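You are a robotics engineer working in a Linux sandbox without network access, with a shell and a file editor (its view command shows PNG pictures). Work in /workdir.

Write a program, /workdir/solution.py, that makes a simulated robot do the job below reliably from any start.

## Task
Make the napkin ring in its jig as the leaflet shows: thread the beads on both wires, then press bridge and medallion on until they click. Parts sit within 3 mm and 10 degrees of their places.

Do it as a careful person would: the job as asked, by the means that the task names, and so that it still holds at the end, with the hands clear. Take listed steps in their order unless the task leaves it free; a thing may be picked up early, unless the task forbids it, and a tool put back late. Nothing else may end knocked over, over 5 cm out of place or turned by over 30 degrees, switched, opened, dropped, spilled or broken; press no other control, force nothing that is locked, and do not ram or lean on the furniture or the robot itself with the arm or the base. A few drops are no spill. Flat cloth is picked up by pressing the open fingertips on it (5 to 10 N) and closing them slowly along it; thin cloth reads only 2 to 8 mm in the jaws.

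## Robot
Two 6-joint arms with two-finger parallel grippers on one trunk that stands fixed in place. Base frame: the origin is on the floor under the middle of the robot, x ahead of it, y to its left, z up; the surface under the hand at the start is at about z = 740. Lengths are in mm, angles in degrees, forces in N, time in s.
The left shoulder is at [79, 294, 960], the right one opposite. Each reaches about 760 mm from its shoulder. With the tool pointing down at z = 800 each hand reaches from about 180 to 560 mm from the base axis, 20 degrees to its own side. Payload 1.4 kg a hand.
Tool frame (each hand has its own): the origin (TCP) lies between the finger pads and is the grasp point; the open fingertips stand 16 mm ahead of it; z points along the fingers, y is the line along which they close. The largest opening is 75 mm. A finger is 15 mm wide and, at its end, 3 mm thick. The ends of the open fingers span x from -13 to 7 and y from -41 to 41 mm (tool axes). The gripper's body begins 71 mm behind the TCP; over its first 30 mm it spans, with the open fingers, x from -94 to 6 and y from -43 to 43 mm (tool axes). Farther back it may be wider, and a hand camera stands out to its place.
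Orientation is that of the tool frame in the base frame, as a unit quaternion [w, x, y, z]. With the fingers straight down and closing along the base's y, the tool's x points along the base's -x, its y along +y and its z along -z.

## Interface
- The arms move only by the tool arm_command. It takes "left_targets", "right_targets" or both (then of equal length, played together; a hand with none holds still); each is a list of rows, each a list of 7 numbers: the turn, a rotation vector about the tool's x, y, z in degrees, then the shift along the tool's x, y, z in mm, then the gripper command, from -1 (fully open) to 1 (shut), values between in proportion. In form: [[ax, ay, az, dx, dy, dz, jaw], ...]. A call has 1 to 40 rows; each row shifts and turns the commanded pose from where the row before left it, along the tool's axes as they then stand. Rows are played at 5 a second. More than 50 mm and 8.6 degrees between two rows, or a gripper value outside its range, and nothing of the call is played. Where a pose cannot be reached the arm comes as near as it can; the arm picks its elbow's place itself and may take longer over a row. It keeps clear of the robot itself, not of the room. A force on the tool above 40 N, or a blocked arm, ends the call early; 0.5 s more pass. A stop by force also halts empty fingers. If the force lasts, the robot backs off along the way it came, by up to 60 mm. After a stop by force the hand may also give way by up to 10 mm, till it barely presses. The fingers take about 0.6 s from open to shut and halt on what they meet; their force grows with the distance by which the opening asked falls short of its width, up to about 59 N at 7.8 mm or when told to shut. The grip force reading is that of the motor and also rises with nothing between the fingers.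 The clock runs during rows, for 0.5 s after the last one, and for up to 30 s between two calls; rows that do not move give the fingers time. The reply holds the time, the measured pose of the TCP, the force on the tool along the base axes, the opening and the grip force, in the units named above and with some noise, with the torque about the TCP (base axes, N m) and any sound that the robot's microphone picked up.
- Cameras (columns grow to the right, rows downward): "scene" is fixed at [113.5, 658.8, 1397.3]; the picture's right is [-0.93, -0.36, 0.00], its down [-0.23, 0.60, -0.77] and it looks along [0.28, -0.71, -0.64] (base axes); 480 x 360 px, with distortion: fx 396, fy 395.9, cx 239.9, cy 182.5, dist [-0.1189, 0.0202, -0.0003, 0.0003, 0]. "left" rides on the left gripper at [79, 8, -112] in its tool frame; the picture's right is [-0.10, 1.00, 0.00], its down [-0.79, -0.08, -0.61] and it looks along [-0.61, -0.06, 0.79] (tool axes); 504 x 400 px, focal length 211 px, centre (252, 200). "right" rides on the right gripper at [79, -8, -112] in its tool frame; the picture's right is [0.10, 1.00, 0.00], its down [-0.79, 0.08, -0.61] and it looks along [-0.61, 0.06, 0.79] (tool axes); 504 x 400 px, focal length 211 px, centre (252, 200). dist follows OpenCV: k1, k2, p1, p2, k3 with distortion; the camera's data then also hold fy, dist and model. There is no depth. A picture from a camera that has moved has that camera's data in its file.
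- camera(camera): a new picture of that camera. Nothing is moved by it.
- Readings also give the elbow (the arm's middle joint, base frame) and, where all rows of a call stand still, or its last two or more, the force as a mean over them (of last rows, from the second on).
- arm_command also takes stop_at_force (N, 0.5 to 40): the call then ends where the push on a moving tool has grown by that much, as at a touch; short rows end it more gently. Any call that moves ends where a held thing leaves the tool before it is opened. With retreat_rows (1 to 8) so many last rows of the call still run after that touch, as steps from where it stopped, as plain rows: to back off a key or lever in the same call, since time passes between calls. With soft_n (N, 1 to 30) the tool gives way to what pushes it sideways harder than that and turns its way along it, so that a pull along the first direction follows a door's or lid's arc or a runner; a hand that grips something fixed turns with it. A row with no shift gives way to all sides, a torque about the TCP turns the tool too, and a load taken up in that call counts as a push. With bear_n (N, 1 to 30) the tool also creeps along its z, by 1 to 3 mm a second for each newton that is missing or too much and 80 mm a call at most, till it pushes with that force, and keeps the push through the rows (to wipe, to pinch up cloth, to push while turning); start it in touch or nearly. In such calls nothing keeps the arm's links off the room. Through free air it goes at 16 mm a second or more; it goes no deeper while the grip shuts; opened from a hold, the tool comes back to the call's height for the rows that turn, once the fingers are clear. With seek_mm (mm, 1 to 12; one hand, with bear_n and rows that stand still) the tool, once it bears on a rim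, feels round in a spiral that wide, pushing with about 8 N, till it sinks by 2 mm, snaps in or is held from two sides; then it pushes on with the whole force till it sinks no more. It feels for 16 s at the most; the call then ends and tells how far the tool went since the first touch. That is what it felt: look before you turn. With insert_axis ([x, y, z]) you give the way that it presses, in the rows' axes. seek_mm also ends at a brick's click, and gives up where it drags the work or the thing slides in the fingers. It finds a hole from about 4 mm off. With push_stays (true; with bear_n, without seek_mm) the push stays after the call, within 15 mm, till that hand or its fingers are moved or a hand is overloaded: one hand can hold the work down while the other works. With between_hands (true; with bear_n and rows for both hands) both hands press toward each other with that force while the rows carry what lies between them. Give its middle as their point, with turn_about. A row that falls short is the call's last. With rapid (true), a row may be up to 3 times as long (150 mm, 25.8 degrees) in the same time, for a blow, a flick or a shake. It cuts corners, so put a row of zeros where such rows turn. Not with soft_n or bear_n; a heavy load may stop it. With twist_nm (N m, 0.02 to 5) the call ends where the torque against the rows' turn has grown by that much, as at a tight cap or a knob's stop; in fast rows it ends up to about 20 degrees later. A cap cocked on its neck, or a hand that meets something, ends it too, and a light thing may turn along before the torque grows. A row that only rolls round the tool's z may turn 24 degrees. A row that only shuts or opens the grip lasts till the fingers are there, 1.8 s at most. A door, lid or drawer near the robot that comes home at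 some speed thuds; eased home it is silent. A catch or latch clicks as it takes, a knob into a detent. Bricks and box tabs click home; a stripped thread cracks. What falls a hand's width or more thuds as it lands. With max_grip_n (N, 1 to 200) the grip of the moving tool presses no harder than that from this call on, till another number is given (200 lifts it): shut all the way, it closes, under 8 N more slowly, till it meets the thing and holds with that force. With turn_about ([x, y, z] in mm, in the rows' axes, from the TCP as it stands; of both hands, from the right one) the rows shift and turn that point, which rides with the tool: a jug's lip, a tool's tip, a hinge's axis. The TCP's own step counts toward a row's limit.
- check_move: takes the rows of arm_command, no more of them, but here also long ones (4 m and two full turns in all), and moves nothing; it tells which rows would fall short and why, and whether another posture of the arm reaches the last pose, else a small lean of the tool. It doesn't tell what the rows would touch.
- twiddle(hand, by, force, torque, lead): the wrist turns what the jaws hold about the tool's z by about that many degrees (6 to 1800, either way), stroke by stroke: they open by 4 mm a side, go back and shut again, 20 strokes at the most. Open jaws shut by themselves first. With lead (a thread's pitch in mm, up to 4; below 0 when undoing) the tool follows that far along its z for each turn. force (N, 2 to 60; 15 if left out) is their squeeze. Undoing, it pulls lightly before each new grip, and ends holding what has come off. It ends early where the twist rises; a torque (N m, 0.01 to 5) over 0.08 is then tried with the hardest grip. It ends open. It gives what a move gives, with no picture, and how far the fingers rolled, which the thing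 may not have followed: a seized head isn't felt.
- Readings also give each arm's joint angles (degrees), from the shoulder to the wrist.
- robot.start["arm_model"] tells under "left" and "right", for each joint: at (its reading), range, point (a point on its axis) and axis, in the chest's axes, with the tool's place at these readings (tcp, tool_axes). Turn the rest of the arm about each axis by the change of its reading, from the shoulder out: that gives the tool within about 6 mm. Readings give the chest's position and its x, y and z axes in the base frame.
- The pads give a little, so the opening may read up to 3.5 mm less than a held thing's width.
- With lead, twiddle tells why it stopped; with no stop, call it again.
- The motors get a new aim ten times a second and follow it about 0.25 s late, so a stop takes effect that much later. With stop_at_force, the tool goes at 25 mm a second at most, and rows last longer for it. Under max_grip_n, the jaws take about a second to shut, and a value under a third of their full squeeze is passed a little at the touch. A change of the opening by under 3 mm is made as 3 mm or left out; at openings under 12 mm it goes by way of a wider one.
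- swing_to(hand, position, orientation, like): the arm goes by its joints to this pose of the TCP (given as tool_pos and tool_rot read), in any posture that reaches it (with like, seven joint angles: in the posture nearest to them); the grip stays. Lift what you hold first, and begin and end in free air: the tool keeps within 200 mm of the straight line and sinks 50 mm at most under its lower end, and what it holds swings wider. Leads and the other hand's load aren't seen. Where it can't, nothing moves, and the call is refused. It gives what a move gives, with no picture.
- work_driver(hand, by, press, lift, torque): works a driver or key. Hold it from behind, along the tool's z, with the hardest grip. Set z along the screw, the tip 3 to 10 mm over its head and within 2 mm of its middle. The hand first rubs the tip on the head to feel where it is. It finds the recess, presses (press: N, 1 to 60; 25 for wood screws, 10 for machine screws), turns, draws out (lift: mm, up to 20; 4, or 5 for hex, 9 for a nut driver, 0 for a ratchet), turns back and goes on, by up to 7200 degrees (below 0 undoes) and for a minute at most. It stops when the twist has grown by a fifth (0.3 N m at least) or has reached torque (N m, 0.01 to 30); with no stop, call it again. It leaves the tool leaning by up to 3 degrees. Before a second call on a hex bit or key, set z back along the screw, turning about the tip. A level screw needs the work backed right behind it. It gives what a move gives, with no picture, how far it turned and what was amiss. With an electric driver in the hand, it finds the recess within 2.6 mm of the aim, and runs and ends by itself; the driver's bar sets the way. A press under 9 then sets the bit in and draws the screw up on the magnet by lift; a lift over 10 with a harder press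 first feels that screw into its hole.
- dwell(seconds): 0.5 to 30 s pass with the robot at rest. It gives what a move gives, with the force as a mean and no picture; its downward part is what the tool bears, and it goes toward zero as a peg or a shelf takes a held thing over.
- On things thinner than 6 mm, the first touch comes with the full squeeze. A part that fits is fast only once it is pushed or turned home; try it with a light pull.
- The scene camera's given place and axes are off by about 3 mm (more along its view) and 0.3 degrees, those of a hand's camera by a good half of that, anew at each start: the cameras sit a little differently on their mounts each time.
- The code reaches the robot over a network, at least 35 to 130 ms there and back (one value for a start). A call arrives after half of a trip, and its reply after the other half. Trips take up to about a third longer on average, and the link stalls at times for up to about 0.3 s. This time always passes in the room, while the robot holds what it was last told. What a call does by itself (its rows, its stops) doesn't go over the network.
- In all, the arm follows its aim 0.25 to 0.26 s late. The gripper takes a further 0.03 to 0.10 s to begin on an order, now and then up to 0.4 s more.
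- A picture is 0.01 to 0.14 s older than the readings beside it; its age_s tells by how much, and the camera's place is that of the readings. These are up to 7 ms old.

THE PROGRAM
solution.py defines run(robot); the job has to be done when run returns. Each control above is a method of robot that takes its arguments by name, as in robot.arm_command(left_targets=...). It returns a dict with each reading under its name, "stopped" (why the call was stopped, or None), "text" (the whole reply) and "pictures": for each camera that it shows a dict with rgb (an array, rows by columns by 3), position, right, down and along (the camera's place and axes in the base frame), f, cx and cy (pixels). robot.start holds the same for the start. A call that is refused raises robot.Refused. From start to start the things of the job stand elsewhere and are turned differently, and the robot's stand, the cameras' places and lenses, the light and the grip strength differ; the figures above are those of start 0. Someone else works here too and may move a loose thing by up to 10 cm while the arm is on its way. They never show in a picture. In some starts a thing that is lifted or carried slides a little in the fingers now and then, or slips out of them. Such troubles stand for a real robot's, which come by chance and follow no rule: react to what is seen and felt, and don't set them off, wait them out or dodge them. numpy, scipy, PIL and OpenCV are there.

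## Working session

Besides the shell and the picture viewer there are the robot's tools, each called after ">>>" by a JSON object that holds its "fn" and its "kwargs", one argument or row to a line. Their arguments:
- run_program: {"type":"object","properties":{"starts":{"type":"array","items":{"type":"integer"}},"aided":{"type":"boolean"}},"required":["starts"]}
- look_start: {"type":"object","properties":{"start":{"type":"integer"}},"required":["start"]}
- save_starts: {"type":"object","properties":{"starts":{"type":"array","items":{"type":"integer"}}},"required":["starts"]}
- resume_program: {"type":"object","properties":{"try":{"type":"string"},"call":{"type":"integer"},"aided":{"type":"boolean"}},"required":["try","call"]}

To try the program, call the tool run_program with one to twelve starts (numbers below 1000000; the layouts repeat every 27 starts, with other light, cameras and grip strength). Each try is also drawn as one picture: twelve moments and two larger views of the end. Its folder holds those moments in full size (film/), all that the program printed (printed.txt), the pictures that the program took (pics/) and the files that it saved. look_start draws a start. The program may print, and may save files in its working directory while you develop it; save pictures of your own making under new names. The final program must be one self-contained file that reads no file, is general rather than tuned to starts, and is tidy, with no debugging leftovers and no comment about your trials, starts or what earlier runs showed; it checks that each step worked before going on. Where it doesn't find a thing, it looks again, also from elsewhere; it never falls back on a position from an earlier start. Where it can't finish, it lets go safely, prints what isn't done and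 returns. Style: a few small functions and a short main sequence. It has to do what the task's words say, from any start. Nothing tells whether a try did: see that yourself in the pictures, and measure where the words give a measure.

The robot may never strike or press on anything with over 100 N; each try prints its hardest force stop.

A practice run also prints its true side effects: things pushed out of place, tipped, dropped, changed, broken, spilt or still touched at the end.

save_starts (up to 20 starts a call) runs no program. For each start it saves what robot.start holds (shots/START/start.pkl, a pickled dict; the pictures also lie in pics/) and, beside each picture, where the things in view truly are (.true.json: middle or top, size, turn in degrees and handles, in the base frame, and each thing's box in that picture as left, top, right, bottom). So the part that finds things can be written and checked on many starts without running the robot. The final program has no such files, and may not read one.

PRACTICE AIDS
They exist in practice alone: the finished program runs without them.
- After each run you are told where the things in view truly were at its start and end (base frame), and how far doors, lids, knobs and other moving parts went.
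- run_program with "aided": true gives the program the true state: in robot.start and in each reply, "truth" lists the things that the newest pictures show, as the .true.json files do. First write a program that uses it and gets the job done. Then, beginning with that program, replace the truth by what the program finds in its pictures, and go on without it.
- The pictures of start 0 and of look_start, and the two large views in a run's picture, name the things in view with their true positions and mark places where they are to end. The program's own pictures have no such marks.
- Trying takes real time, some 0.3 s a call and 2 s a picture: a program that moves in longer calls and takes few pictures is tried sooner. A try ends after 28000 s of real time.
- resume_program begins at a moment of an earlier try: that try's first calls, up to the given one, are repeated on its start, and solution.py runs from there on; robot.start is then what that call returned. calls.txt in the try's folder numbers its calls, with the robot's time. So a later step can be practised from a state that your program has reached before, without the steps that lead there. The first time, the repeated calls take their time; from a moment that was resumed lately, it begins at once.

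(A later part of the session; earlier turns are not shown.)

View /workdir/v/a.png

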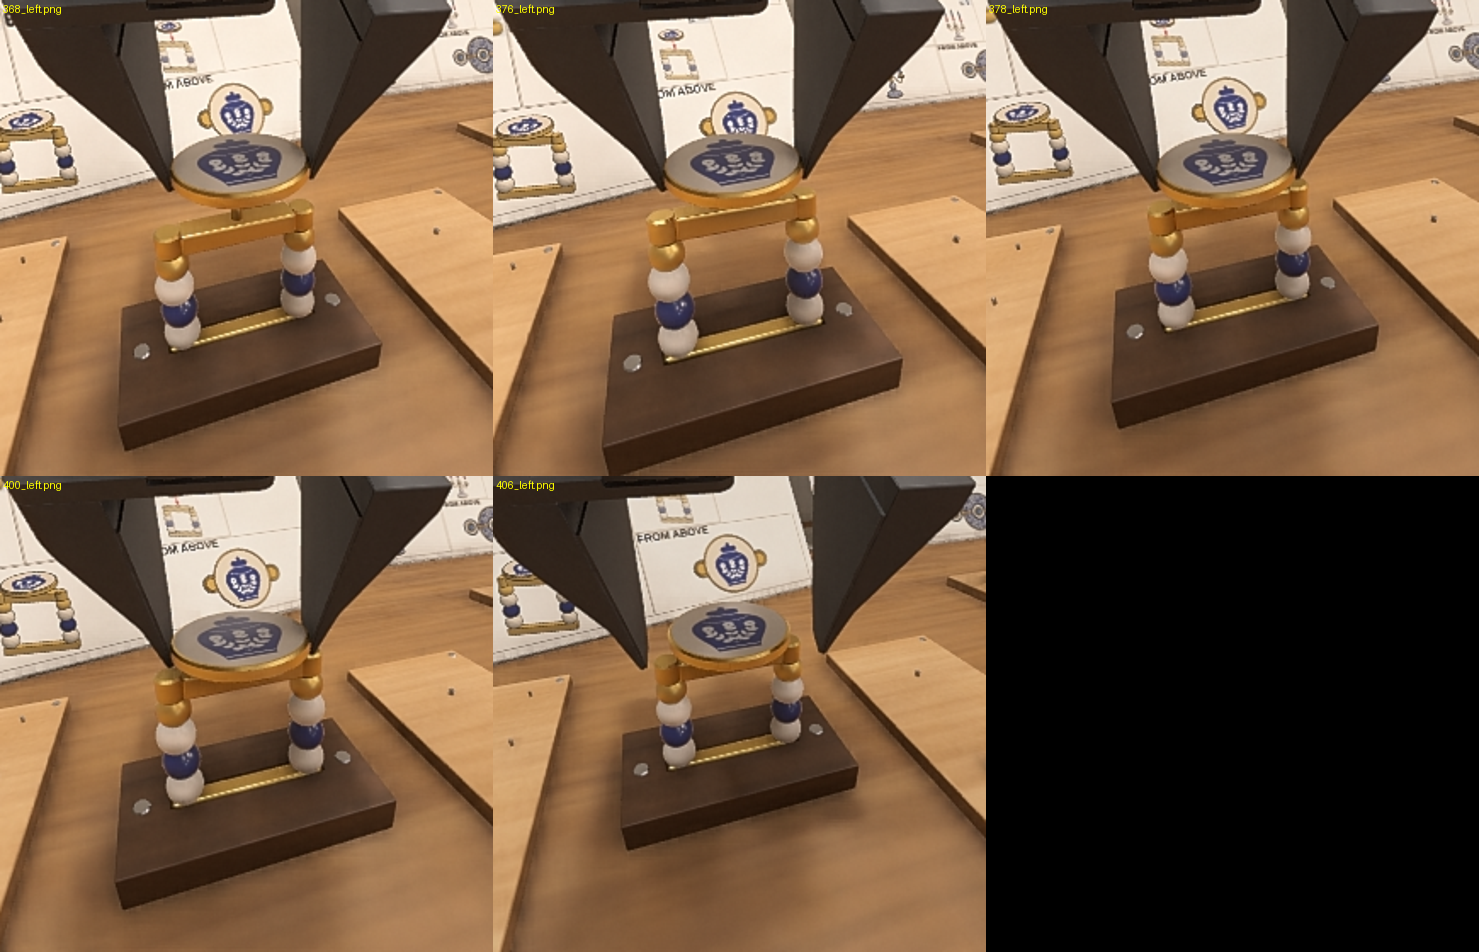

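```bash
cd /workdir && ls -la src dev && wc -l src/*.py && cat src/10_head.py src/20_kin.py src/25_hand.py src/30_picture.py
```

```text
dev:
total 70576
drwxr-xr-x 2 agent agent     4096 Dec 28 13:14 .
drwxr-xr-x 9 agent agent     4096 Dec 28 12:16 ..
-rw-r--r-- 1 agent agent 72098706 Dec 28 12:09 E.pkl
-rw-r--r-- 1 agent agent     3539 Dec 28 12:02 base.py
lrwxrwxrwx 1 agent agent        1 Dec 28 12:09 dev -> .
-rw-r--r-- 1 agent agent     3466 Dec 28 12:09 edge.py
-rw-r--r-- 1 agent agent    62027 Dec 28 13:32 lib.py
-rwxr-xr-x 1 agent agent      440 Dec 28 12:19 mk.sh
-rw-r--r-- 1 agent agent     2941 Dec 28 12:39 off.py
lrwxrwxrwx 1 agent agent        7 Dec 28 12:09 runs -> ../runs
-rw-r--r-- 1 agent agent     1084 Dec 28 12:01 t1.py
-rw-r--r-- 1 agent agent     2335 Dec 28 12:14 t10.py
-rw-r--r-- 1 agent agent     1977 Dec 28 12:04 t2.py
-rw-r--r-- 1 agent agent     2129 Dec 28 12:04 t2b.py
-rw-r--r-- 1 agent agent      782 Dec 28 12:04 t3.py
-rw-r--r-- 1 agent agent      927 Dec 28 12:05 t4.py
-rw-r--r-- 1 agent agent      667 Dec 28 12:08 t5.py
-rw-r--r-- 1 agent agent     1283 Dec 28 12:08 t6.py
-rw-r--r-- 1 agent agent     2440 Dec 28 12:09 t7.py
-rw-r--r-- 1 agent agent     1835 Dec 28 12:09 t8.py
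-rw-r--r-- 1 agent agent      572 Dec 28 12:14 t9.py
-rw-r--r-- 1 agent agent     1074 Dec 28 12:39 t_parts.py
-rw-r--r-- 1 agent agent     2551 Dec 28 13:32 t_plan.py
-rw-r--r-- 1 agent agent     3749 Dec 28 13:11 tail_log.py
lrwxrwxrwx 1 agent agent        4 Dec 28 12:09 v -> ../v
-rw-r--r-- 1 agent agent      764 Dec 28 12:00 view.py
-rw-r--r-- 1 agent agent      893 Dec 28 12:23 x1.py
-rw-r--r-- 1 agent agent     1594 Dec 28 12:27 x2.py
-rw-r--r-- 1 agent agent      165 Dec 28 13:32 x3.py
-rw-r--r-- 1 agent agent     1499 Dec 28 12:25 x_common.py

src:
total 88
drwxr-xr-x 2 agent agent  4096 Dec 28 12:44 .
drwxr-xr-x 9 agent agent  4096 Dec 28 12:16 ..
-rw-r--r-- 1 agent agent  3389 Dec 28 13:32 10_head.py
-rw-r--r-- 1 agent agent  1856 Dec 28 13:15 20_kin.py
-rw-r--r-- 1 agent agent  2376 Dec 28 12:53 25_hand.py
-rw-r--r-- 1 agent agent  8733 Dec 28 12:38 30_picture.py
-rw-r--r-- 1 agent agent 10081 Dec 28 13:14 35_parts.py
-rw-r--r-- 1 agent agent  4795 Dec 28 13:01 36_find.py
-rw-r--r-- 1 agent agent  4022 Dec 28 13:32 40_model.py
-rw-r--r-- 1 agent agent  3725 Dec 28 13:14 50_arm.py
-rw-r--r-- 1 agent agent  6871 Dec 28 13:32 60_plan.py
-rw-r--r-- 1 agent agent  5983 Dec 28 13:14 70_bench.py
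-rw-r--r-- 1 agent agent 10178 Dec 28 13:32 80_job.py
  104 src/10_head.py
   31 src/20_kin.py
   51 src/25_hand.py
  168 src/30_picture.py
  189 src/35_parts.py
   89 src/36_find.py
   84 src/40_model.py
   84 src/50_arm.py
  129 src/60_plan.py
  119 src/70_bench.py
  234 src/80_job.py
 1282 total
"""Make the napkin ring: thread the beads, then press the bridge and the medallion on.

All places are in the jig's frame (origin on the table under the jig's middle, y along
the ring's frame, z up; mm and degrees). Each arm learns its own errors from every
picture in which it sees the jig, so that its true place is known in that frame.
"""
import collections
import functools
import itertools

import cv2
import numpy as np
from numpy.linalg import inv, norm
from scipy.linalg import block_diag
from scipy.spatial.transform import Rotation

TABLE_Z = 740.0
JIG = (-30.0, 30.0, -60.0, 60.0, 16.0)  # boxes: x from, x to, y from, y to, height
BOARDS = [(-118.0, 118.0, 102.3, 198.2, 10.0), (-84.9, 84.9, -198.2, -102.7, 10.0)]
BOARD_CHAMFER = 1.7
STUDS = ([(x - 1.5, x + 1.5, y - 1.5, y + 1.5, 15.0) for x in (-96, -48, 0, 48, 96) for y in (126, 174)]
         + [(-68.0, -42.0, y - 4.0, y + 4.0, 16.0) for y in (-132, -168)] + [(31.5, 36.5, -152.5, -147.5, 15.0)])
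TABLE_FRONT = -222.0
WIRE_Y = (30.0, -30.0)
WIRE_FOOT, WIRE_TOP = 18.0, 79.0
BEAD_ORDER = ("white", "blue", "white", "gold")
BEADS = {"white": (8.5, 7.0), "blue": (8.5, 7.0), "gold": (7.5, 5.5), "green": (8.5, 7.0)}  # radius, half height
BRIDGE_SEAT, MEDALLION_SEAT = 77.0, 94.5  # heights of the bridge's middle and the medallion's face when home
UP = np.array([0.0, 0.0, 1.0])


class Trouble(Exception):
    """A step did not work out."""


# ---------------------------------------------------------------- poses

def pose(position=(0, 0, 0), rotation=np.eye(3)):
    result = np.eye(4)
    result[:3, :3], result[:3, 3] = rotation, position
    return result


def shift(x=0.0, y=0.0, z=0.0):
    return pose((x, y, z))


def turn(axis, degrees):
    i, j = {"x": (1, 2), "y": (2, 0), "z": (0, 1)}[axis]
    c, s = np.cos(np.radians(degrees)), np.sin(np.radians(degrees))
    result = np.eye(4)
    result[i, i], result[i, j], result[j, i], result[j, j] = c, -s, s, c
    return result


def apply(frame, points):
    return np.asarray(points) @ frame[:3, :3].T + frame[:3, 3]


def motion(step, centre=(0, 0, 0)):
    """The motion that turns by step[3:] about centre and shifts by step[:3]."""
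    rotation = Rotation.from_rotvec(step[3:], degrees=True).as_matrix()
    return pose(step[:3] + (centre - rotation @ centre), rotation)


def step_of(frame, centre=(0, 0, 0)):
    turned = Rotation.from_matrix(frame[:3, :3]).as_rotvec(degrees=True)
    return np.r_[apply(frame, centre) - centre, turned]


def unit(vectors):
    return vectors / (norm(vectors, axis=-1, keepdims=True) + 1e-12)


def angle(a, b):
    return np.degrees(np.arccos(np.clip(unit(a) @ unit(b), -1, 1)))


def heading(vector):
    return np.degrees(np.arctan2(vector[1], vector[0]))


def ramp(values, low, high):
    return np.clip((values - low) / (high - low), 0, 1)


def level_at(x, y):
    """The height of table, board or jig."""
    level = np.zeros(np.shape(x))
    for x0, x1, y0, y1, top in [JIG, *BOARDS]:
        level = np.where((x > x0) & (x < x1) & (y > y0) & (y < y1), top, level)
    return level


def grid(xs, ys, z=0.0):
    x, y = np.meshgrid(xs, ys, indexing="ij")
    return np.dstack([x, y, np.full(x.shape, z)])


def pointing(yaw, pitch, lean=0.0):
    """A tool that points down, swung forward by pitch and sideways by lean."""
    return turn("z", yaw) @ turn("y", -pitch) @ turn("x", lean) @ turn("y", 180)


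# ---------------------------------------------------------------- the arms' kinematics

SHOULDER, UPPER_ARM, FOREARM, WRIST, ELBOW_BEND = 20.0, 264.0, 252.25, 74.0, 13.76
WRIST_IN_TOOL = np.array([-44.0, 0.0, -166.3])
JOINT_LOW = np.array([-140.0, -80.0, 27.0, -83.0, -84.0, -115.0])
JOINT_HIGH = np.array([140.0, 113.0, 168.0, 85.0, 84.0, 115.0])


def links(q):
    """Shoulder, elbow, both wrist joints and tool, from the foot of the arm."""
    shoulder = turn("z", q[0]) @ shift(x=SHOULDER) @ turn("y", q[1])
    elbow = shoulder @ shift(z=UPPER_ARM) @ turn("y", q[2] - ELBOW_BEND)
    wrist = elbow @ shift(z=FOREARM) @ turn("y", q[3] + ELBOW_BEND)
    hand = wrist @ shift(z=WRIST) @ turn("x", q[4]) @ turn("z", q[5])
    return [shoulder, elbow, wrist, hand, hand @ shift(*-WRIST_IN_TOOL)]


def solve_joints(tool):
    """The joints that put the tool, or each of many, there; the elbow is straight if it is too far."""
    axes = tool[..., :3, :3]
    x, y, z = np.moveaxis(tool[..., :3, 3] + axes @ WRIST_IN_TOOL, -1, 0)
    swing = np.arctan2(y, x)
    c, s = np.cos(swing)[..., None], np.sin(swing)[..., None]
    ahead, aside = c * axes[..., 0, :] + s * axes[..., 1, :], c * axes[..., 1, :] - s * axes[..., 0, :]
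    pitch = np.arctan2(ahead[..., 2], axes[..., 2, 2]) % (2 * np.pi)
    out, up = np.hypot(x, y) - SHOULDER - WRIST * np.sin(pitch), z - WRIST * np.cos(pitch)
    bend = np.arccos(np.clip((out ** 2 + up ** 2 - UPPER_ARM ** 2 - FOREARM ** 2) / (2 * UPPER_ARM * FOREARM), -1, 1))
    lift = np.arctan2(out, up) - np.arctan2(FOREARM * np.sin(bend), UPPER_ARM + FOREARM * np.cos(bend))
    joints = np.stack([swing, lift, bend, pitch - lift - bend, -np.arcsin(np.clip(aside[..., 2], -1, 1)),
                       np.arctan2(aside[..., 0], aside[..., 1])], -1)
    return np.degrees(joints) + [0, 0, ELBOW_BEND, -ELBOW_BEND, 0, 0]
# ---------------------------------------------------------------- the hand's shape (tool frame)

FULL_OPENING = 75.0
FINGER_FRONT = 6.5
FINGER = [(16, -7, 2.7), (1, -20, 5.4), (-12, -32, 8.0), (-41, -57, 20.0), (-60, -94, 27.0),
          (-72, -94, 27.0)]  # z, back, thick
PALM = (-94.0, 8.0, -48.0, 48.0, -150.0, -64.0)
WRIST_BOX = (-86.0, -2.0, -42.0, 42.0, -230.0, -150.0)
CAMERA_BOX = (-16.0, 16.0, -16.0, 16.0, -28.0, 2.0)  # in the camera's axes
STALK_FOOT = (0.0, 0.0, -140.0)
FINGER_OUTLINE = [  # as the hand's camera sees it: x, y beyond the pad, z; and which way is out
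    ([(6.5, 1.8, 16), (6.5, 4.6, 1), (6.5, 6.9, -12), (6.5, 19.1, -41)], (0, 1, 0)),
    ([(6.5, 0, 15.5), (-5.1, 0, 15.5), (-17.9, 0, 1), (-31.9, 0, -21)], (-0.3, -1, 0.3))]


def corners(x0, x1, y0, y1, z0, z1):
    return np.array(list(itertools.product((x0, x1), (y0, y1), (z0, z1))), float)


def hand_hulls(opening):
    """Corners of convex pieces that make up both fingers and the palm."""
    hulls = [corners(*PALM)]
    for side in (-1, 1):
        rings = [corners(back, FINGER_FRONT, side * opening / 2, side * (opening / 2 + thick), z, z)
                 for z, back, thick in FINGER]
        hulls += [np.r_[a, b] for a, b in zip(rings, rings[1:])]
    return hulls


def box_points(box, spacing):
    axes = [np.linspace(low, high, int((high - low) / spacing) + 2) for low, high in zip(box[::2], box[1::2])]
    points = np.unique(list(itertools.product(*axes)), axis=0)
    return points[((points == box[::2]) | (points == box[1::2])).any(1)]


@functools.lru_cache(maxsize=None)
def finger_points(opening, lowest, highest, spacing):
    """Points on both fingers between two heights."""
    heights, backs, thicks = np.array(FINGER[::-1]).T
    return np.concatenate([
        box_points((np.interp(z, heights, backs), FINGER_FRONT, opening / 2,
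                    opening / 2 + np.interp(z, heights, thicks), z, z), spacing) * (1, side, 1)
        for z in np.linspace(lowest, highest, int((highest - lowest) / spacing) + 2) for side in (-1, 1)])


def finger_edges(opening):
    rows = []
    for side, (line, out) in itertools.product((-1, 1), FINGER_OUTLINE):
        points = (np.array(line) + (0, opening / 2, 0)) * (1, side, 1)
        rows += [edge(a, b, np.multiply(out, (1, side, 1)), 1, 2.5) for a, b in zip(points, points[1:])]
    return np.concatenate(rows)
# ---------------------------------------------------------------- pictures

class Picture:
    """A hand camera's picture. Its pose and what the hand hides are set by the arm."""

    def __init__(self, shot):
        self.rgb = cv2.GaussianBlur(shot["rgb"].astype(np.float32), (0, 0), 0.6)
        self.log = np.log(self.rgb + 8)
        self.light = self.rgb[..., 0] + self.rgb[..., 1]
        self.focal = shot["f"]
        self.middle = np.array([shot["cx"], shot["cy"]]) - 0.5
        self.size = np.array(self.light.shape[::-1])
        self.hidden = np.zeros(self.light.shape, np.uint8)
        self.pose = np.eye(4)

    @property
    def eye(self):
        return self.pose[:3, 3]

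    def depth(self, points):
        return (points - self.eye) @ self.pose[:3, 2]

    def project(self, points):
        local = (points - self.eye) @ self.pose[:3, :3]
        return local[..., :2] / np.maximum(local[..., 2:], 1.0) * self.focal + self.middle

    def at(self, image, points):
        return sample(image, self.project(points))

    def shows(self, points):
        pixels = self.project(points)
        inside = ((pixels > 3) & (pixels < self.size - 4)).all(-1) & (self.depth(points) > 20)
        return inside & (sample(self.hidden, pixels) == 0)

    def hide(self, corners, margin=2):
        ahead = corners[self.depth(corners) > 5]
        if len(ahead) > 2:
            hull = cv2.convexHull(np.round(self.project(ahead)).astype(np.int32))
            cv2.fillConvexPoly(self.hidden, hull, 1)
            cv2.polylines(self.hidden, [hull], True, 1, 2 * margin + 1)

    def sort_colours(self):
        """Measure colours against the table's wood, and how far each pixel looks like a part."""
        table = grid(np.arange(-210, 150, 10), np.arange(-250, 250, 10))
        table = table[self.shows(table) & (level_at(table[..., 0], table[..., 1]) == 0)]
        wood = np.median(self.at(self.log, table) if len(table) > 30 else self.log[self.hidden == 0], 0)
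        self.red, green, blue = np.moveaxis(self.log - wood, 2, 0)
        self.cool = blue - self.red
        self.brass = green - self.red - 0.42 * self.cool
        self.odd = np.minimum(np.hypot(self.cool, 4 * self.brass), 0.8)
        greenish, bluish = ramp(self.brass, 0.18, 0.24), ramp(self.cool, 0.7, 0.85)
        self.like = {
            "white": ramp(self.cool, 0.25, 0.4) * (1 - bluish) * (1 - greenish) * ramp(self.red, -0.6, -0.3),
            "blue": bluish * (1 - ramp(self.brass, -0.08, -0.02)),
            "gold": ramp(self.brass, 0.05, 0.09) * (1 - greenish) * (1 - ramp(self.cool, 0.45, 0.6)),
            "green": greenish * ramp(self.cool, 0.3, 0.45)}

    def misses(self, points, found, across, centre, reach):
        """How far edges miss, the slopes of that for a motion about centre, and their weights."""
        pixels = self.project(points)
        miss = np.sum((found - pixels) * across, 1)
        normal = np.c_[across, -np.sum((pixels - self.middle) * across, 1) / self.focal]
        normal = normal @ self.pose[:3, :3].T * self.focal / self.depth(points)[:, None]
        slopes = np.c_[normal, np.radians(np.cross(points - centre, normal))]
        return miss, slopes, (1 + (miss / max(0.3, reach / 8)) ** 2) ** -1.5 / 0.6 ** 2


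def sample(image, pixels):
    flat = np.asarray(pixels, np.float32).reshape(-1, 2)
    padded = np.zeros((len(flat) // 512 + 1, 512, 2), np.float32)
    padded.reshape(-1, 2)[:len(flat)] = flat
    values = cv2.remap(image, padded, None, cv2.INTER_LINEAR, borderMode=cv2.BORDER_REPLICATE)
    return values.reshape(-1, *image.shape[2:])[:len(flat)].reshape(pixels.shape[:-1] + image.shape[2:])


def peaks(score):
    """Place (between the columns) and height of each row's highest peak; 0 at its ends."""
    k = score[:, 1:-1].argmax(1) + 1
    before, top, after = (score[np.arange(len(k)), k + i] for i in (-1, 0, 1))
    place = k + np.clip((before - after) / (2 * (before - 2 * top + after) - 1e-9), -1, 1)
    return place, top * (top >= np.maximum(before, after))


def edge(start, end, outward, kind, spacing=4.0):
    """Rows of point, direction, outward and kind (1 or -1: brighter or darker out; 0: a wire)."""
    start, end = np.array(start, float), np.array(end, float)
    count = max(2, int(norm(end - start) / spacing))
    points = start + (end - start) * (np.arange(count)[:, None] + 0.5) / count
    return np.c_[points, np.tile([*unit(end - start), *outward, kind], (count, 1))]


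def match_edges(picture, edges, reach):
    """Where the picture has the edges: their points, the pixels found and the normals."""
    edges = edges[picture.shows(edges[:, :3])]
    points, kind = edges[:, :3], edges[:, 9:]
    pixels = picture.project(points)
    along = unit(picture.project(points + edges[:, 3:6]) - pixels)
    across = along[:, ::-1] * [1, -1]
    across *= np.sign(np.sum((picture.project(points + edges[:, 6:9]) - pixels) * across, 1))[:, None]
    steps = np.arange(-reach - 3, reach + 3.1, 0.5)
    strip = pixels[:, None] + across[:, None] * steps[:, None] + np.multiply.outer([-1.5, 0, 1.5], along)[:, :, None]
    light = sample(picture.light, strip).mean(0)
    yellow = sample(picture.log[..., 1] - picture.log[..., 2], strip).mean(0)
    slope = kind * (light[:, 8:-4] - light[:, 4:-8]) / (light.mean(1, keepdims=True) + 20)
    ridge = (yellow[:, 5:-7] + yellow[:, 6:-6] + yellow[:, 7:-5]) / 3 - (yellow[:, 12:] + yellow[:, :-12]) / 2
    place, strength = peaks(np.where(kind == 0, ridge, slope))
    found = pixels + across * (0.5 * place - reach)[:, None]
    good = strength > 0.05
    return points[good], found[good], across[good], len(edges)


def fit_camera(picture, start, edges_from, spread, reaches, step=np.zeros(6)):
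    """Move the camera from start, which is known within spread, till the edges match.

    Returns the share of the edges that match, the step taken and the spread that is left.
    """
    picture.pose, left, share = motion(step, start[:3, 3]) @ start, spread, 0.0
    for reach in reaches:
        points, found, across, count = match_edges(picture, edges_from(picture.eye), reach)
        if len(points) < 12:
            break
        for _ in range(3):
            miss, slopes, weights = picture.misses(points, found, across, picture.eye, reach)
            left = inv(inv(spread) + slopes.T * weights @ slopes)
            step = left @ (slopes.T * weights @ (slopes @ step - miss))
            picture.pose = motion(step, start[:3, 3]) @ start
        share = np.sum(abs(miss) < 0.5) / max(count, 40)
    return share, step, left


def jig_edges(eye):
    """The edges of jig, boards and frame as they look from there."""
    rows = []
    for box in [JIG, *BOARDS]:
        x0, x1, y0, y1, top = box
        for a, b, out in [((x0, y0), (x0, y1), (-1, 0, 0)), ((x1, y0), (x1, y1), (1, 0, 0)),
                          ((x0, y0), (x1, y0), (0, -1, 0)), ((x0, y1), (x1, y1), (0, 1, 0))]:
            facing = (eye - (*a, 0)) @ out
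            if box is not JIG:
                rows.append(edge((*a, top - BOARD_CHAMFER), (*b, top - BOARD_CHAMFER), out, -1))
            elif facing < 0:
                rows.append(edge((*a, top), (*b, top), out, 1))
            elif facing * top / norm(eye - (*a, 0)) ** 2 > 0.015:
                rows += [edge((*a, 0), (*b, 0), out, 1), edge((*a, top), (*b, top), out, -1)]
    for y in WIRE_Y:
        out = unit(np.cross(eye - (0, y, 0), UP))
        rows.append(edge((0, y, JIG[4] + 6), (0, y, WIRE_TOP - 3), out, 0))
    return np.concatenate(rows)


def jig_guesses(picture):
    """Camera steps that lay the dark jig and the light boards on their places, best first."""
    cell, start = 3.0, picture.pose
    plane = grid(np.arange(-90, 91) * cell, np.arange(-130, 131) * cell, 10.0)
    level = level_at(plane[..., 0], plane[..., 1])
    pattern = np.where(level == JIG[4], -1.0, 0.4 * (level > 0)).astype(np.float32)
    pattern = cv2.GaussianBlur(pattern, (0, 0), 1) - cv2.GaussianBlur(pattern, (0, 0), 6)
    guesses = []
    for tilt in itertools.product((-4, 0, 4), (-4, 0, 4), (-6, -2, 2, 6)):
        picture.pose = motion(np.r_[0, 0, 0, tilt], start[:3, 3]) @ start
        seen = picture.shows(plane).astype(np.float32)
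        tones = picture.at(picture.log[..., 0], plane) * seen
        around = cv2.GaussianBlur(tones, (0, 0), 6) / (cv2.GaussianBlur(seen, (0, 0), 6) + 1e-3)
        score = cv2.matchTemplate(np.clip(tones - around, -0.4, 0.4) * seen, pattern[42:-42, 56:-56], cv2.TM_CCORR)
        i, j = np.unravel_index(score.argmax(), score.shape)
        guesses.append((score.max(), np.r_[(42 - i) * cell, (56 - j) * cell, 0, tilt]))
    picture.pose = start
    return [step for _, step in sorted(guesses, key=lambda guess: -guess[0])[:6]]
```

```bash
cd /workdir && cat src/35_parts.py src/36_find.py
```

```text
# ---------------------------------------------------------------- the parts

JAR = [(20.6, 0), (19, 2), (17.5, 2), (17, 7.5), (12, 7.5), (10.8, 8), (7.5, 13.5), (2.5, 16.5), (-2, 17),
       (-8, 15.5), (-14, 12), (-17.5, 9), (-20.5, 9)]  # half the jar on the medallion, lid toward +x
PEG_MIDDLE = 8.2
FACE_RADIUS, MEDALLION_HEIGHT = 27.2, 12.0


def lathe(profile, count=48):
    turns = np.arange(count) * 2 * np.pi / count
    return np.concatenate([np.c_[r * np.cos(turns), r * np.sin(turns), np.full(count, z)] for r, z in profile])


def shapes(kind):
    """Convex pieces of a part. Its z is up as it is built in; the medallion's origin is in its face."""
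    if kind in BEADS:
        radius, half = BEADS[kind]
        return [lathe([(np.sqrt(radius ** 2 - z ** 2), z) for z in np.linspace(-half, half, 11)])]
    if kind == "bridge":
        sleeve = lathe([(6, -5), (6, 5)])
        return [sleeve + (30, 0, 0), sleeve - (30, 0, 0), corners(-25, 25, -4.5, 4.5, -4.5, 4.5),
                lathe([(2, 4.5), (2, 11)], 12)]
    return [lathe([(28, 0), (28, -5)]), lathe([(7, -5), (7, -MEDALLION_HEIGHT)])]


class Part:
    def __init__(self, kind, place):
        self.kind, self.pose, self.pieces = kind, place, shapes(kind)

    @property
    def middle(self):
        return self.pose[:3, 3]

    def placed_pieces(self):
        return [apply(self.pose, piece) for piece in self.pieces]

    def rest(self):
        """Lower or raise it onto the nearest level under its middle."""
        around = self.middle + lathe([(3, 0)], 8)
        drops = level_at(around[:, 0], around[:, 1]) - np.concatenate(self.placed_pieces())[:, 2].min()
        self.pose = shift(z=min(drops, key=abs)) @ self.pose


def outline(picture, pieces):
    """Points on the outline of convex pieces as the picture sees them, and its normals."""
    flats = [picture.project(piece).astype(np.float32) for piece in pieces]
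    hulls = [cv2.convexHull(flat, returnPoints=False)[:, 0] for flat in flats]
    points, normals = [], []
    for k, (piece, flat, hull) in enumerate(zip(pieces, flats, hulls)):
        ring = np.r_[hull, hull[0]]
        run = np.r_[0, np.cumsum(norm(np.diff(flat[ring], axis=0), axis=1))]
        stops = np.linspace(0, run[-1], int(np.clip(run[-1] / 2.5, 8, 80)), endpoint=False)
        spots = np.column_stack([np.interp(stops, run, column) for column in piece[ring].T])
        pixels = picture.project(spots)
        across = unit(np.roll(pixels, -1, 0) - np.roll(pixels, 1, 0))[:, ::-1] * [1, -1]
        free = [all(cv2.pointPolygonTest(flats[j][hulls[j]], tuple(map(float, pixel)), True) < -1
                    for j in range(len(pieces)) if j != k) for pixel in pixels + across]
        points.append(spots[free])
        normals.append(across[free])
    return np.concatenate(points), np.concatenate(normals)


def in_sight(picture, points):
    """Which points neither the hand, the ring, a board nor the jig hides."""
    way = points[:, None] + unit(picture.eye - points)[:, None] * np.arange(3, 30, 3)[:, None]
    return picture.shows(points) & (way[..., 2] + 1 > level_at(way[..., 0], way[..., 1])).all(1)


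def match_outline(picture, part, reach):
    """The part's outline (in its own frame), the pixels found for it, the normals and their count."""
    face = part.kind == "medallion"
    points, across = outline(picture, [apply(part.pose, lathe([(FACE_RADIUS, 0)]))] if face else part.placed_pieces())
    seen = in_sight(picture, points)
    points, across = points[seen], across[seen]
    pixels = picture.project(points)
    strip = pixels[:, None] + across[:, None] * np.arange(-reach - 1.5, reach + 1.6, 0.5)[:, None]
    values = sample(np.minimum(picture.cool, 0.6) if face else picture.odd, strip)
    place, strength = peaks(values[:, :-6] + values[:, 1:-5] - values[:, 5:-1] - values[:, 6:])
    good = strength > 0.25
    found = pixels + across * (0.5 * place - reach)[:, None]
    return apply(inv(part.pose), points[good]), found[good], across[good], len(points)


def fit_part(part, pictures, doubt, reaches=(6, 4, 2.5, 2)):
    """Move the part, within that doubt, till its outline matches; the share that does, per picture.

    Blur swells or shrinks an outline, so each picture has an unknown for that as well.
    """
    start, step = part.pose, np.zeros(6 + len(pictures))
    doubt = np.diag(np.square(doubt)) if np.ndim(doubt) == 1 else doubt
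    prior = block_diag(inv(doubt), 4 * np.eye(len(pictures)))
    for reach in reaches:
        matches = [match_outline(picture, part, reach) for picture in pictures]
        swells = np.repeat(np.eye(len(pictures)), [len(match[0]) for match in matches], axis=0)
        for _ in range(3):
            terms = [picture.misses(apply(part.pose, points), found - across * swell, across, part.middle, max(reach, 5))
                     for picture, swell, (points, found, across, _) in zip(pictures, step[6:], matches)]
            miss, slopes, weights = (np.concatenate(column) for column in zip(*terms))
            slopes = np.c_[slopes, swells]
            step = np.linalg.solve(prior + slopes.T * weights @ slopes, slopes.T * weights @ (miss + slopes @ step))
            part.pose = motion(step[:6], start[:3, 3]) @ start
    return np.array([np.sum(abs(term[0]) < 1) / max(match[3], 12) for term, match in zip(terms, matches)])


def hole_axis(bead, pictures):
    """The line through the bead whose ends look darkest against the rings round them."""
    tilts = [(0, 0)] + [(tilt, yaw) for tilt in range(8, 91, 8)
                        for yaw in np.linspace(0, 360, int(45 * np.sin(np.radians(tilt))), endpoint=False)]
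    frames = np.array([(turn("z", yaw) @ turn("y", tilt))[:3, :3] for tilt, yaw in tilts])
    half = BEADS[bead.kind][1]
    marks = np.r_[lathe([(1.0, half - 0.5)], 6), lathe([(4.2, half)], 12)]
    scores = np.zeros(len(frames))
    for picture, end in itertools.product(pictures, (1, -1)):
        points = bead.middle + end * marks @ frames.transpose(0, 2, 1)
        facing = end * frames[:, :, 2] @ unit(picture.eye - bead.middle)
        tones = picture.at(picture.log.mean(2), points)
        darkness = np.percentile(tones[:, 6:], 25, axis=1) - tones[:, :6].mean(1)
        scores += np.clip(darkness, -0.3, 0.8) * ramp(facing, 0.15, 0.5) * picture.shows(points).all(1)
    bead.scores = scores
    return frames[scores.argmax()]


def fit_bead(bead, pictures):
    for doubt in (4, 2):
        fit_part(bead, pictures, [doubt, doubt, 1.5, 0.01, 0.01, 0.01])
        bead.pose = pose(bead.middle, hole_axis(bead, pictures))
    if angle(bead.pose[:3, 2], UP) < 28:
        bead.pose = pose(bead.middle)
    bead.rest()
    return fit_part(bead, pictures, [2, 2, 0.3, 0.01, 0.01, 0.01], (3, 2))


def fit_bridge(bridge, pictures):
    """Try it on either side and upright; the peg tells which is right."""
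    start, tries = pose(bridge.middle) @ turn("z", heading(bridge.pose[:, 0])), []
    for roll in (90, -90, 0):
        bridge.pose = start @ turn("x", roll)
        bridge.rest()
        shares = fit_part(bridge, pictures, [4, 4, 4, 1.5, 1.5, 5], (8, 6, 4, 2.5, 2))
        peg = apply(bridge.pose, [(0, 0, PEG_MIDDLE - 0.7), (0, 0, PEG_MIDDLE + 0.7)])
        votes = [0.0]
        for picture in pictures:
            bar = cv2.convexHull(picture.project(bridge.placed_pieces()[2]).astype(np.float32))
            if in_sight(picture, peg).all() and cv2.pointPolygonTest(bar, tuple(picture.project(peg[1])), True) < -1:
                votes.append(min(picture.at(picture.odd, peg).mean(), 0.5) - 0.27)
        tries.append((sum(votes) / len(pictures) * 3 + shares.mean(), bridge.pose, shares))
    bridge.tries = [round(t[0], 2) for t in tries]
    bridge.pose = max(tries, key=lambda tried: tried[0])[1]
    bridge.rest()
    return fit_part(bridge, pictures, [2, 2, 0.1, 0.2, 0.2, 2], (3, 2))


def jar_turn(medallion, pictures):
    """By how much the jar is turned on the medallion's face, and how well it matches."""
    radii, turns = np.arange(9.0, 24.0), np.radians(np.arange(360))
    spots = np.dstack([np.outer(radii, np.cos(turns)), np.outer(radii, np.sin(turns)), np.zeros((len(radii), 360))])
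    jar = np.float32(JAR + [(x, -y) for x, y in JAR[::-1]])
    pattern = np.array([[cv2.pointPolygonTest(jar, (x, y), True) for x, y, _ in ring] for ring in spots])
    pattern = np.clip(pattern, -1, 1) * (pattern < 3.5)
    points = apply(medallion.pose, spots)
    seen = np.array([picture.shows(points) for picture in pictures])
    dark = np.sum([-picture.at(picture.red, points) for picture in pictures] * seen, 0) / np.maximum(seen.sum(0), 1)
    pattern, dark = (values - values.mean(1, keepdims=True) for values in (pattern, dark))
    scores = np.fft.irfft(np.fft.rfft(dark) * np.fft.rfft(pattern).conj()).sum(0) / (norm(dark) * norm(pattern) + 1e-9)
    return int(scores.argmax()), scores.max()


def fit_medallion(medallion, pictures):
    """Try it flat and leaning to all sides, then find the jar's direction."""
    start, tries = medallion.middle, []
    for tilt, yaw in [(0, 0)] + [(25, yaw) for yaw in range(0, 360, 60)]:
        medallion.pose = pose(start) @ turn("z", yaw) @ turn("y", tilt)
        shares = fit_part(medallion, pictures, [8, 8, 8, 15, 15, 15], (16, 12, 8, 5, 3, 2))
        turned, match = jar_turn(medallion, pictures)
        tries.append((shares.mean() + match, medallion.pose @ turn("z", turned), shares * (match > 0.4)))
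        medallion.match = match
        if shares.min() > 0.8 and match > 0.6:
            break
    _, medallion.pose, shares = max(tries, key=lambda tried: tried[0])
    if angle(medallion.pose[:3, 2], UP) < 4:
        medallion.pose = pose(medallion.middle) @ turn("z", heading(medallion.pose[:, 0]))
        if medallion.middle[2] < level_at(*medallion.middle[:2]) + MEDALLION_HEIGHT + 2.5:
            medallion.rest()
        fit_part(medallion, pictures, [2, 2, 0.3, 0.01, 0.01, 0.01], (3, 2))
    return shares


def fit_any(part, pictures):
    return {"bridge": fit_bridge, "medallion": fit_medallion}.get(part.kind, fit_bead)(part, pictures)
# ---------------------------------------------------------------- finding the parts

CELL = 1.5
SEARCH = {  # how many places to try, the least score, the room that one takes
    "medallion": (4, 0.28, 33), "bridge": (3, 0.35, 11), "green": (2, 0.4, 14),
    "blue": (3, 0.45, 14), "gold": (3, 0.35, 13), "white": (5, 0.58, 14)}


def plan_view(pictures, plane, height):
    """For each colour, the share of the pictures in which it shows at that height over the plane."""
    points = plane + (0, 0, height)
    weights = np.array([picture.shows(points) * (norm(points - picture.eye, axis=2) + 100) ** -2.0 * 1e5
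                        for picture in pictures])
    return {colour: (np.sum(weights * [picture.at(picture.like[colour], points) for picture in pictures], 0)
                     / (weights.sum(0) + 0.1)).astype(np.float32) for colour in BEADS}


def contrast(image, length, width, gap, yaw=0.0):
    """The mean over a bar with round ends, less the mean over a band round it."""
    steps = np.arange(-int((length / 2 + gap + 5) / CELL), int((length / 2 + gap + 5) / CELL) + 1) * CELL
    spots = apply(turn("z", -yaw), grid(steps, steps))
    away = np.hypot(np.maximum(abs(spots[..., 0]) - (length - width) / 2, 0), spots[..., 1]) - width / 2
    inner, band = away < 0, (away > gap) & (away < gap + 5)
    return cv2.filter2D(image, -1, inner / inner.sum() - band / band.sum())


def score_maps(pictures, plane, level):
    """How much each place looks like each kind of part, and the yaw of a bridge there."""
    scores, yaws = {kind: np.zeros(level.shape) for kind in SEARCH}, np.zeros(level.shape)
    for height in np.unique(level):
        here, like = level == height, plan_view(pictures, plane, height + 7)
        for lift in (12, 19):
            face = plan_view(pictures, plane, height + lift)
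            disc = contrast(face["white"] + face["blue"] + 0.7 * face["gold"], 44, 44, 13)
            scores["medallion"] = np.maximum(scores["medallion"], disc * here)
        for yaw in range(0, 180, 6):
            bar = contrast(like["gold"] + 0.4 * like["white"], 66, 7, 7, yaw)
            better = here & (bar > scores["bridge"])
            scores["bridge"][better], yaws[better] = bar[better], yaw
        for colour in BEADS:
            scores[colour][here] = contrast(like[colour], 12, 12, 8)[here]
    return scores, yaws


def find_parts(pictures, leaflet, middle=(-10, 0), reach=(220, 290)):
    """The parts that the pictures show in that area, roughly placed, the clearest of a kind first."""
    plane = grid(*(np.arange(m - r, m + r, CELL) for m, r in zip(middle, reach)))
    x, y = plane[..., 0], plane[..., 1]
    level = level_at(x, y)
    scores, yaws = score_maps(pictures, plane, level)
    parts, free = [], (x > TABLE_FRONT) & (x < np.polyval(leaflet, y) - 12)
    for kind, (tries, least, radius) in SEARCH.items():
        for _ in range(tries):
            best = np.unravel_index((scores[kind] * free).argmax(), level.shape)
            if not free[best] or scores[kind][best] < least:
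                break
            part = Part(kind, pose(plane[best] + (level[best] + 7) * UP) @ turn("z", yaws[best] * (kind == "bridge")))
            part.rest()
            part.score = scores[kind][best]
            if kind not in BEADS and not confirm(part, pictures):
                scores[kind][norm(plane - plane[best], axis=2) < 25] = 0
                continue
            parts.append(part)
            spots = apply(turn("z", -heading(part.pose[:, 0])), plane - part.middle)
            away = np.hypot(np.maximum(abs(spots[..., 0]) - 30 * (kind == "bridge"), 0), spots[..., 1])
            free &= away > radius + 10 * (level != level[best])
            if kind not in BEADS:
                break
    return parts


def confirm(part, pictures):
    """Fit the part to the nearest pictures that show it; True if most of them agree."""
    views = sorted((picture for picture in pictures if picture.shows(part.middle)),
                   key=lambda picture: norm(picture.eye - part.middle))[:4]
    return len(views) > 0 and np.median(fit_any(part, views)) > 0.5


def find_leaflet(pictures):
    """The leaflet's foot as a line x = a y + b; it is the wide white thing behind the jig."""
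    xs, ys = np.arange(110, 330, CELL), np.arange(-200, 240, CELL)
    white = cv2.blur(plan_view(pictures, grid(xs, ys), 0)["white"], (41, 3)) > 0.7
    white = cv2.morphologyEx(white.astype(np.uint8), cv2.MORPH_OPEN, np.ones((3, 61)))
    columns = np.flatnonzero(white.any(0))
    if len(columns) < 60:
        return np.array([0.0, 170.0])
    foot, across = xs[white.argmax(0)[columns]], ys[columns]
    slope = np.median((foot[40:] - foot[:-40]) / (across[40:] - across[:-40]))
    return np.array([slope, np.median(foot - slope * across)])
```

```bash
cd /workdir && cat src/40_model.py src/50_arm.py
```

```text
# ---------------------------------------------------------------- what each arm knows of itself

ARM_FOOT = {"left": shift(60, 300, 960), "right": shift(60, -300, 960)}
WORK_MIDDLE = shift(520, 0, TABLE_Z)
JOINT_DOUBT = [1.2, 1.2, 1.2, 2.5, 2.5, 2.5]
FOOT_DOUBT = [60, 80, 10, 0.5, 0.5, 1.5]
PLAY_DOUBT = [0.9, 0.9, 0.6, 0.15, 0.15, 0.15]
BEND_DOUBT = [2.0, 2.0, 3.0, 0.8, 0.8, 0.5]
MOUNT_DOUBT = [1.7, 1.7, 1.7, 0.2, 0.2, 0.2]


def tool_reading(reply, side):
    w, x, y, z = reply[side + "_tool_rot"]
    return pose(reply[side + "_tool_pos"], Rotation.from_quat([x, y, z, w]).as_matrix())


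class ArmModel:
    """A Kalman filter for the errors of the joints, of the foot's pose and for the play."""

    def __init__(self, start, side):
        shot = start["pictures"][side]
        axes = Rotation.from_matrix(np.column_stack([shot["right"], shot["down"], shot["along"]]))
        self.mount = inv(tool_reading(start, side)) @ pose(shot["position"], axes.as_matrix())
        self.mount_spread = np.diag(np.square(MOUNT_DOUBT))
        self.foot = inv(WORK_MIDDLE) @ ARM_FOOT[side]
        self.errors = np.zeros(18)
        self.spread = np.diag(np.square(JOINT_DOUBT + FOOT_DOUBT + PLAY_DOUBT))
        self.last_joints = None

    def true_foot(self):
        return motion(self.errors[6:12]) @ self.foot

    def tool(self, joints, change=0.0):
        """Where the tool truly is when the joints read so."""
        errors = self.errors + change
        tool = motion(errors[6:12]) @ self.foot @ links(joints + errors[:6])[-1]
        return motion(errors[12:], tool[:3, 3]) @ tool

    def joints(self, tool):
        """What the joints read when the tool, or each of many, is truly there."""
        tool, play = tool.copy(), motion(-self.errors[12:])
        tool[..., :3, :3] = play[:3, :3] @ tool[..., :3, :3]
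        tool[..., :3, 3] += play[:3, 3]
        return solve_joints(inv(self.true_foot()) @ tool) - self.errors[:6]

    def doubt_more(self):
        """A load bends the arm in ways that the joints do not show."""
        self.spread[12:, 12:] += np.diag(np.square(BEND_DOUBT))

    def learn_mount(self, picture, opening):
        share, _, left = fit_camera(picture, self.mount, lambda eye: finger_edges(opening),
                                    self.mount_spread, (5, 3, 2))
        if share > 0.6:
            self.mount, self.mount_spread = picture.pose, left + np.eye(6) * 1e-4

    def learn(self, picture, joints):
        """Set the picture's pose; True if the jig showed well enough to learn from it."""
        known = self.last_joints is not None
        if known:
            keep = np.r_[np.ones(12), np.full(6, np.exp(-norm(joints - self.last_joints) / 25))]
            self.errors, self.spread = self.errors * keep, self.spread * np.outer(keep, keep)
            self.spread[12:, 12:] += np.diag(np.square(PLAY_DOUBT) * (1 - keep[12:] ** 2) + 1e-3)
            self.last_joints = joints
        picture.pose = start = self.tool(joints) @ self.mount

        def step_by(change):
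            return step_of(self.tool(joints, change) @ self.mount @ inv(start), start[:3, 3])

        slopes = np.transpose([step_by(change * 0.01) / 0.01 for change in np.eye(18)])
        spread = slopes @ self.spread @ slopes.T
        guesses = [np.zeros(6)] if known else jig_guesses(picture)
        fits = [fit_camera(picture, start, jig_edges, spread, reaches, guess)
                for guess in guesses for reaches in ((14, 10, 7, 5, 3, 2), (5, 3, 2))]
        share, step, left = max(fits, key=lambda fit: fit[0])
        self.share = share
        if share < 0.55:
            picture.pose = start
            return False
        gain, change = self.spread @ slopes.T @ inv(spread), np.zeros(18)
        for _ in range(3):
            change += gain @ (step - step_by(change))
        self.errors, self.spread = self.errors + change, self.spread - gain @ (spread - left) @ gain.T
        self.last_joints, picture.pose = joints, self.tool(joints) @ self.mount
        return True
# ---------------------------------------------------------------- moving and looking

class Arm:
    """One arm with its hand and camera. Both arms share the robot's latest reply."""

    def __init__(self, robot, side, latest):
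        self.robot, self.side, self.latest = robot, side, latest
        self.sign = 1 if side == "left" else -1
        self.model = ArmModel(robot.start, side)
        self.body = np.r_[box_points(PALM, 13), box_points(WRIST_BOX, 20),
                          apply(self.model.mount, box_points(CAMERA_BOX, 13)),
                          np.linspace(self.model.mount[:3, 3], STALK_FOOT, 8)]
        self.asked_opening = FULL_OPENING
        self.clicks = 0

    def read(self, name):
        return self.latest[f"{self.side}_{name}"]

    @property
    def joints(self):
        return solve_joints(inv(ARM_FOOT[self.side]) @ tool_reading(self.latest, self.side))

    @property
    def tool(self):
        return self.model.tool(self.joints)

    def play(self, steps, **options):
        """Play rows of shift and turn; True unless the call was stopped."""
        jaw = 1 - 2 * self.asked_opening / FULL_OPENING
        rows = [[*map(float, step[3:]), *map(float, step[:3]), jaw] for step in steps]
        for first in range(0, len(rows), 40):
            reply = self.robot.arm_command(**{self.side + "_targets": rows[first:first + 40]}, **options)
            self.latest.update(reply)
            self.clicks += any(sound in str(reply.get("heard")) for sound in ("snap", "click"))
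            if reply["stopped"]:
                return False
        return True

    def follow(self, path, **options):
        """Go through a list of joint readings."""
        tools = [links(self.joints)[-1]]
        for joints in path:
            tools += straight(tools[-1], links(joints)[-1], 40, 8)
        return self.play([step_of(inv(a) @ b) for a, b in zip(tools, tools[1:])], **options)

    def line(self, goal, stride=15.0, **options):
        return self.follow(self.model.joints(np.array(straight(self.tool, goal, stride))), **options)

    def nudge(self, offset, **options):
        """Shift the tool without turning it, in steps of 4 mm at most."""
        count = int(norm(offset) / 4) + 1
        return self.play([np.r_[offset @ self.tool[:3, :3] / count, 0, 0, 0]] * count, **options)

    def settle(self, point, target, tolerance=0.7, height_tolerance=1.5):
        """Correct for sag and friction till that point of the tool is at the target."""
        for _ in range(8):
            miss = target - apply(self.tool, point)
            if norm(miss[:2]) < tolerance and abs(miss[2]) < height_tolerance:
                break
            self.nudge(0.75 * miss)
        return target - apply(self.tool, point)

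    def grip(self, opening, **options):
        self.asked_opening = float(opening)
        self.play(np.zeros((2, 6)), **options)

    def look(self):
        picture = Picture(self.robot.camera(camera=self.side)["pictures"][self.side])
        opening = self.read("opening")
        if opening > FULL_OPENING - 2:
            self.model.learn_mount(picture, opening)
        picture.pose = self.model.mount
        for hull in hand_hulls(opening):
            picture.hide(hull, 1)
        picture.placed = self.model.learn(picture, self.joints)
        picture.sort_colours()
        return picture


def straight(start, goal, stride, degrees=5):
    """Poses along the straight way to the goal, at most a stride and so many degrees apart."""
    step = step_of(goal @ inv(start), start[:3, 3])
    count = int(max(norm(step[:3]) / stride, norm(step[3:]) / degrees)) + 1
    return [motion(step * k / count, start[:3, 3]) @ start for k in range(1, count + 1)]
```

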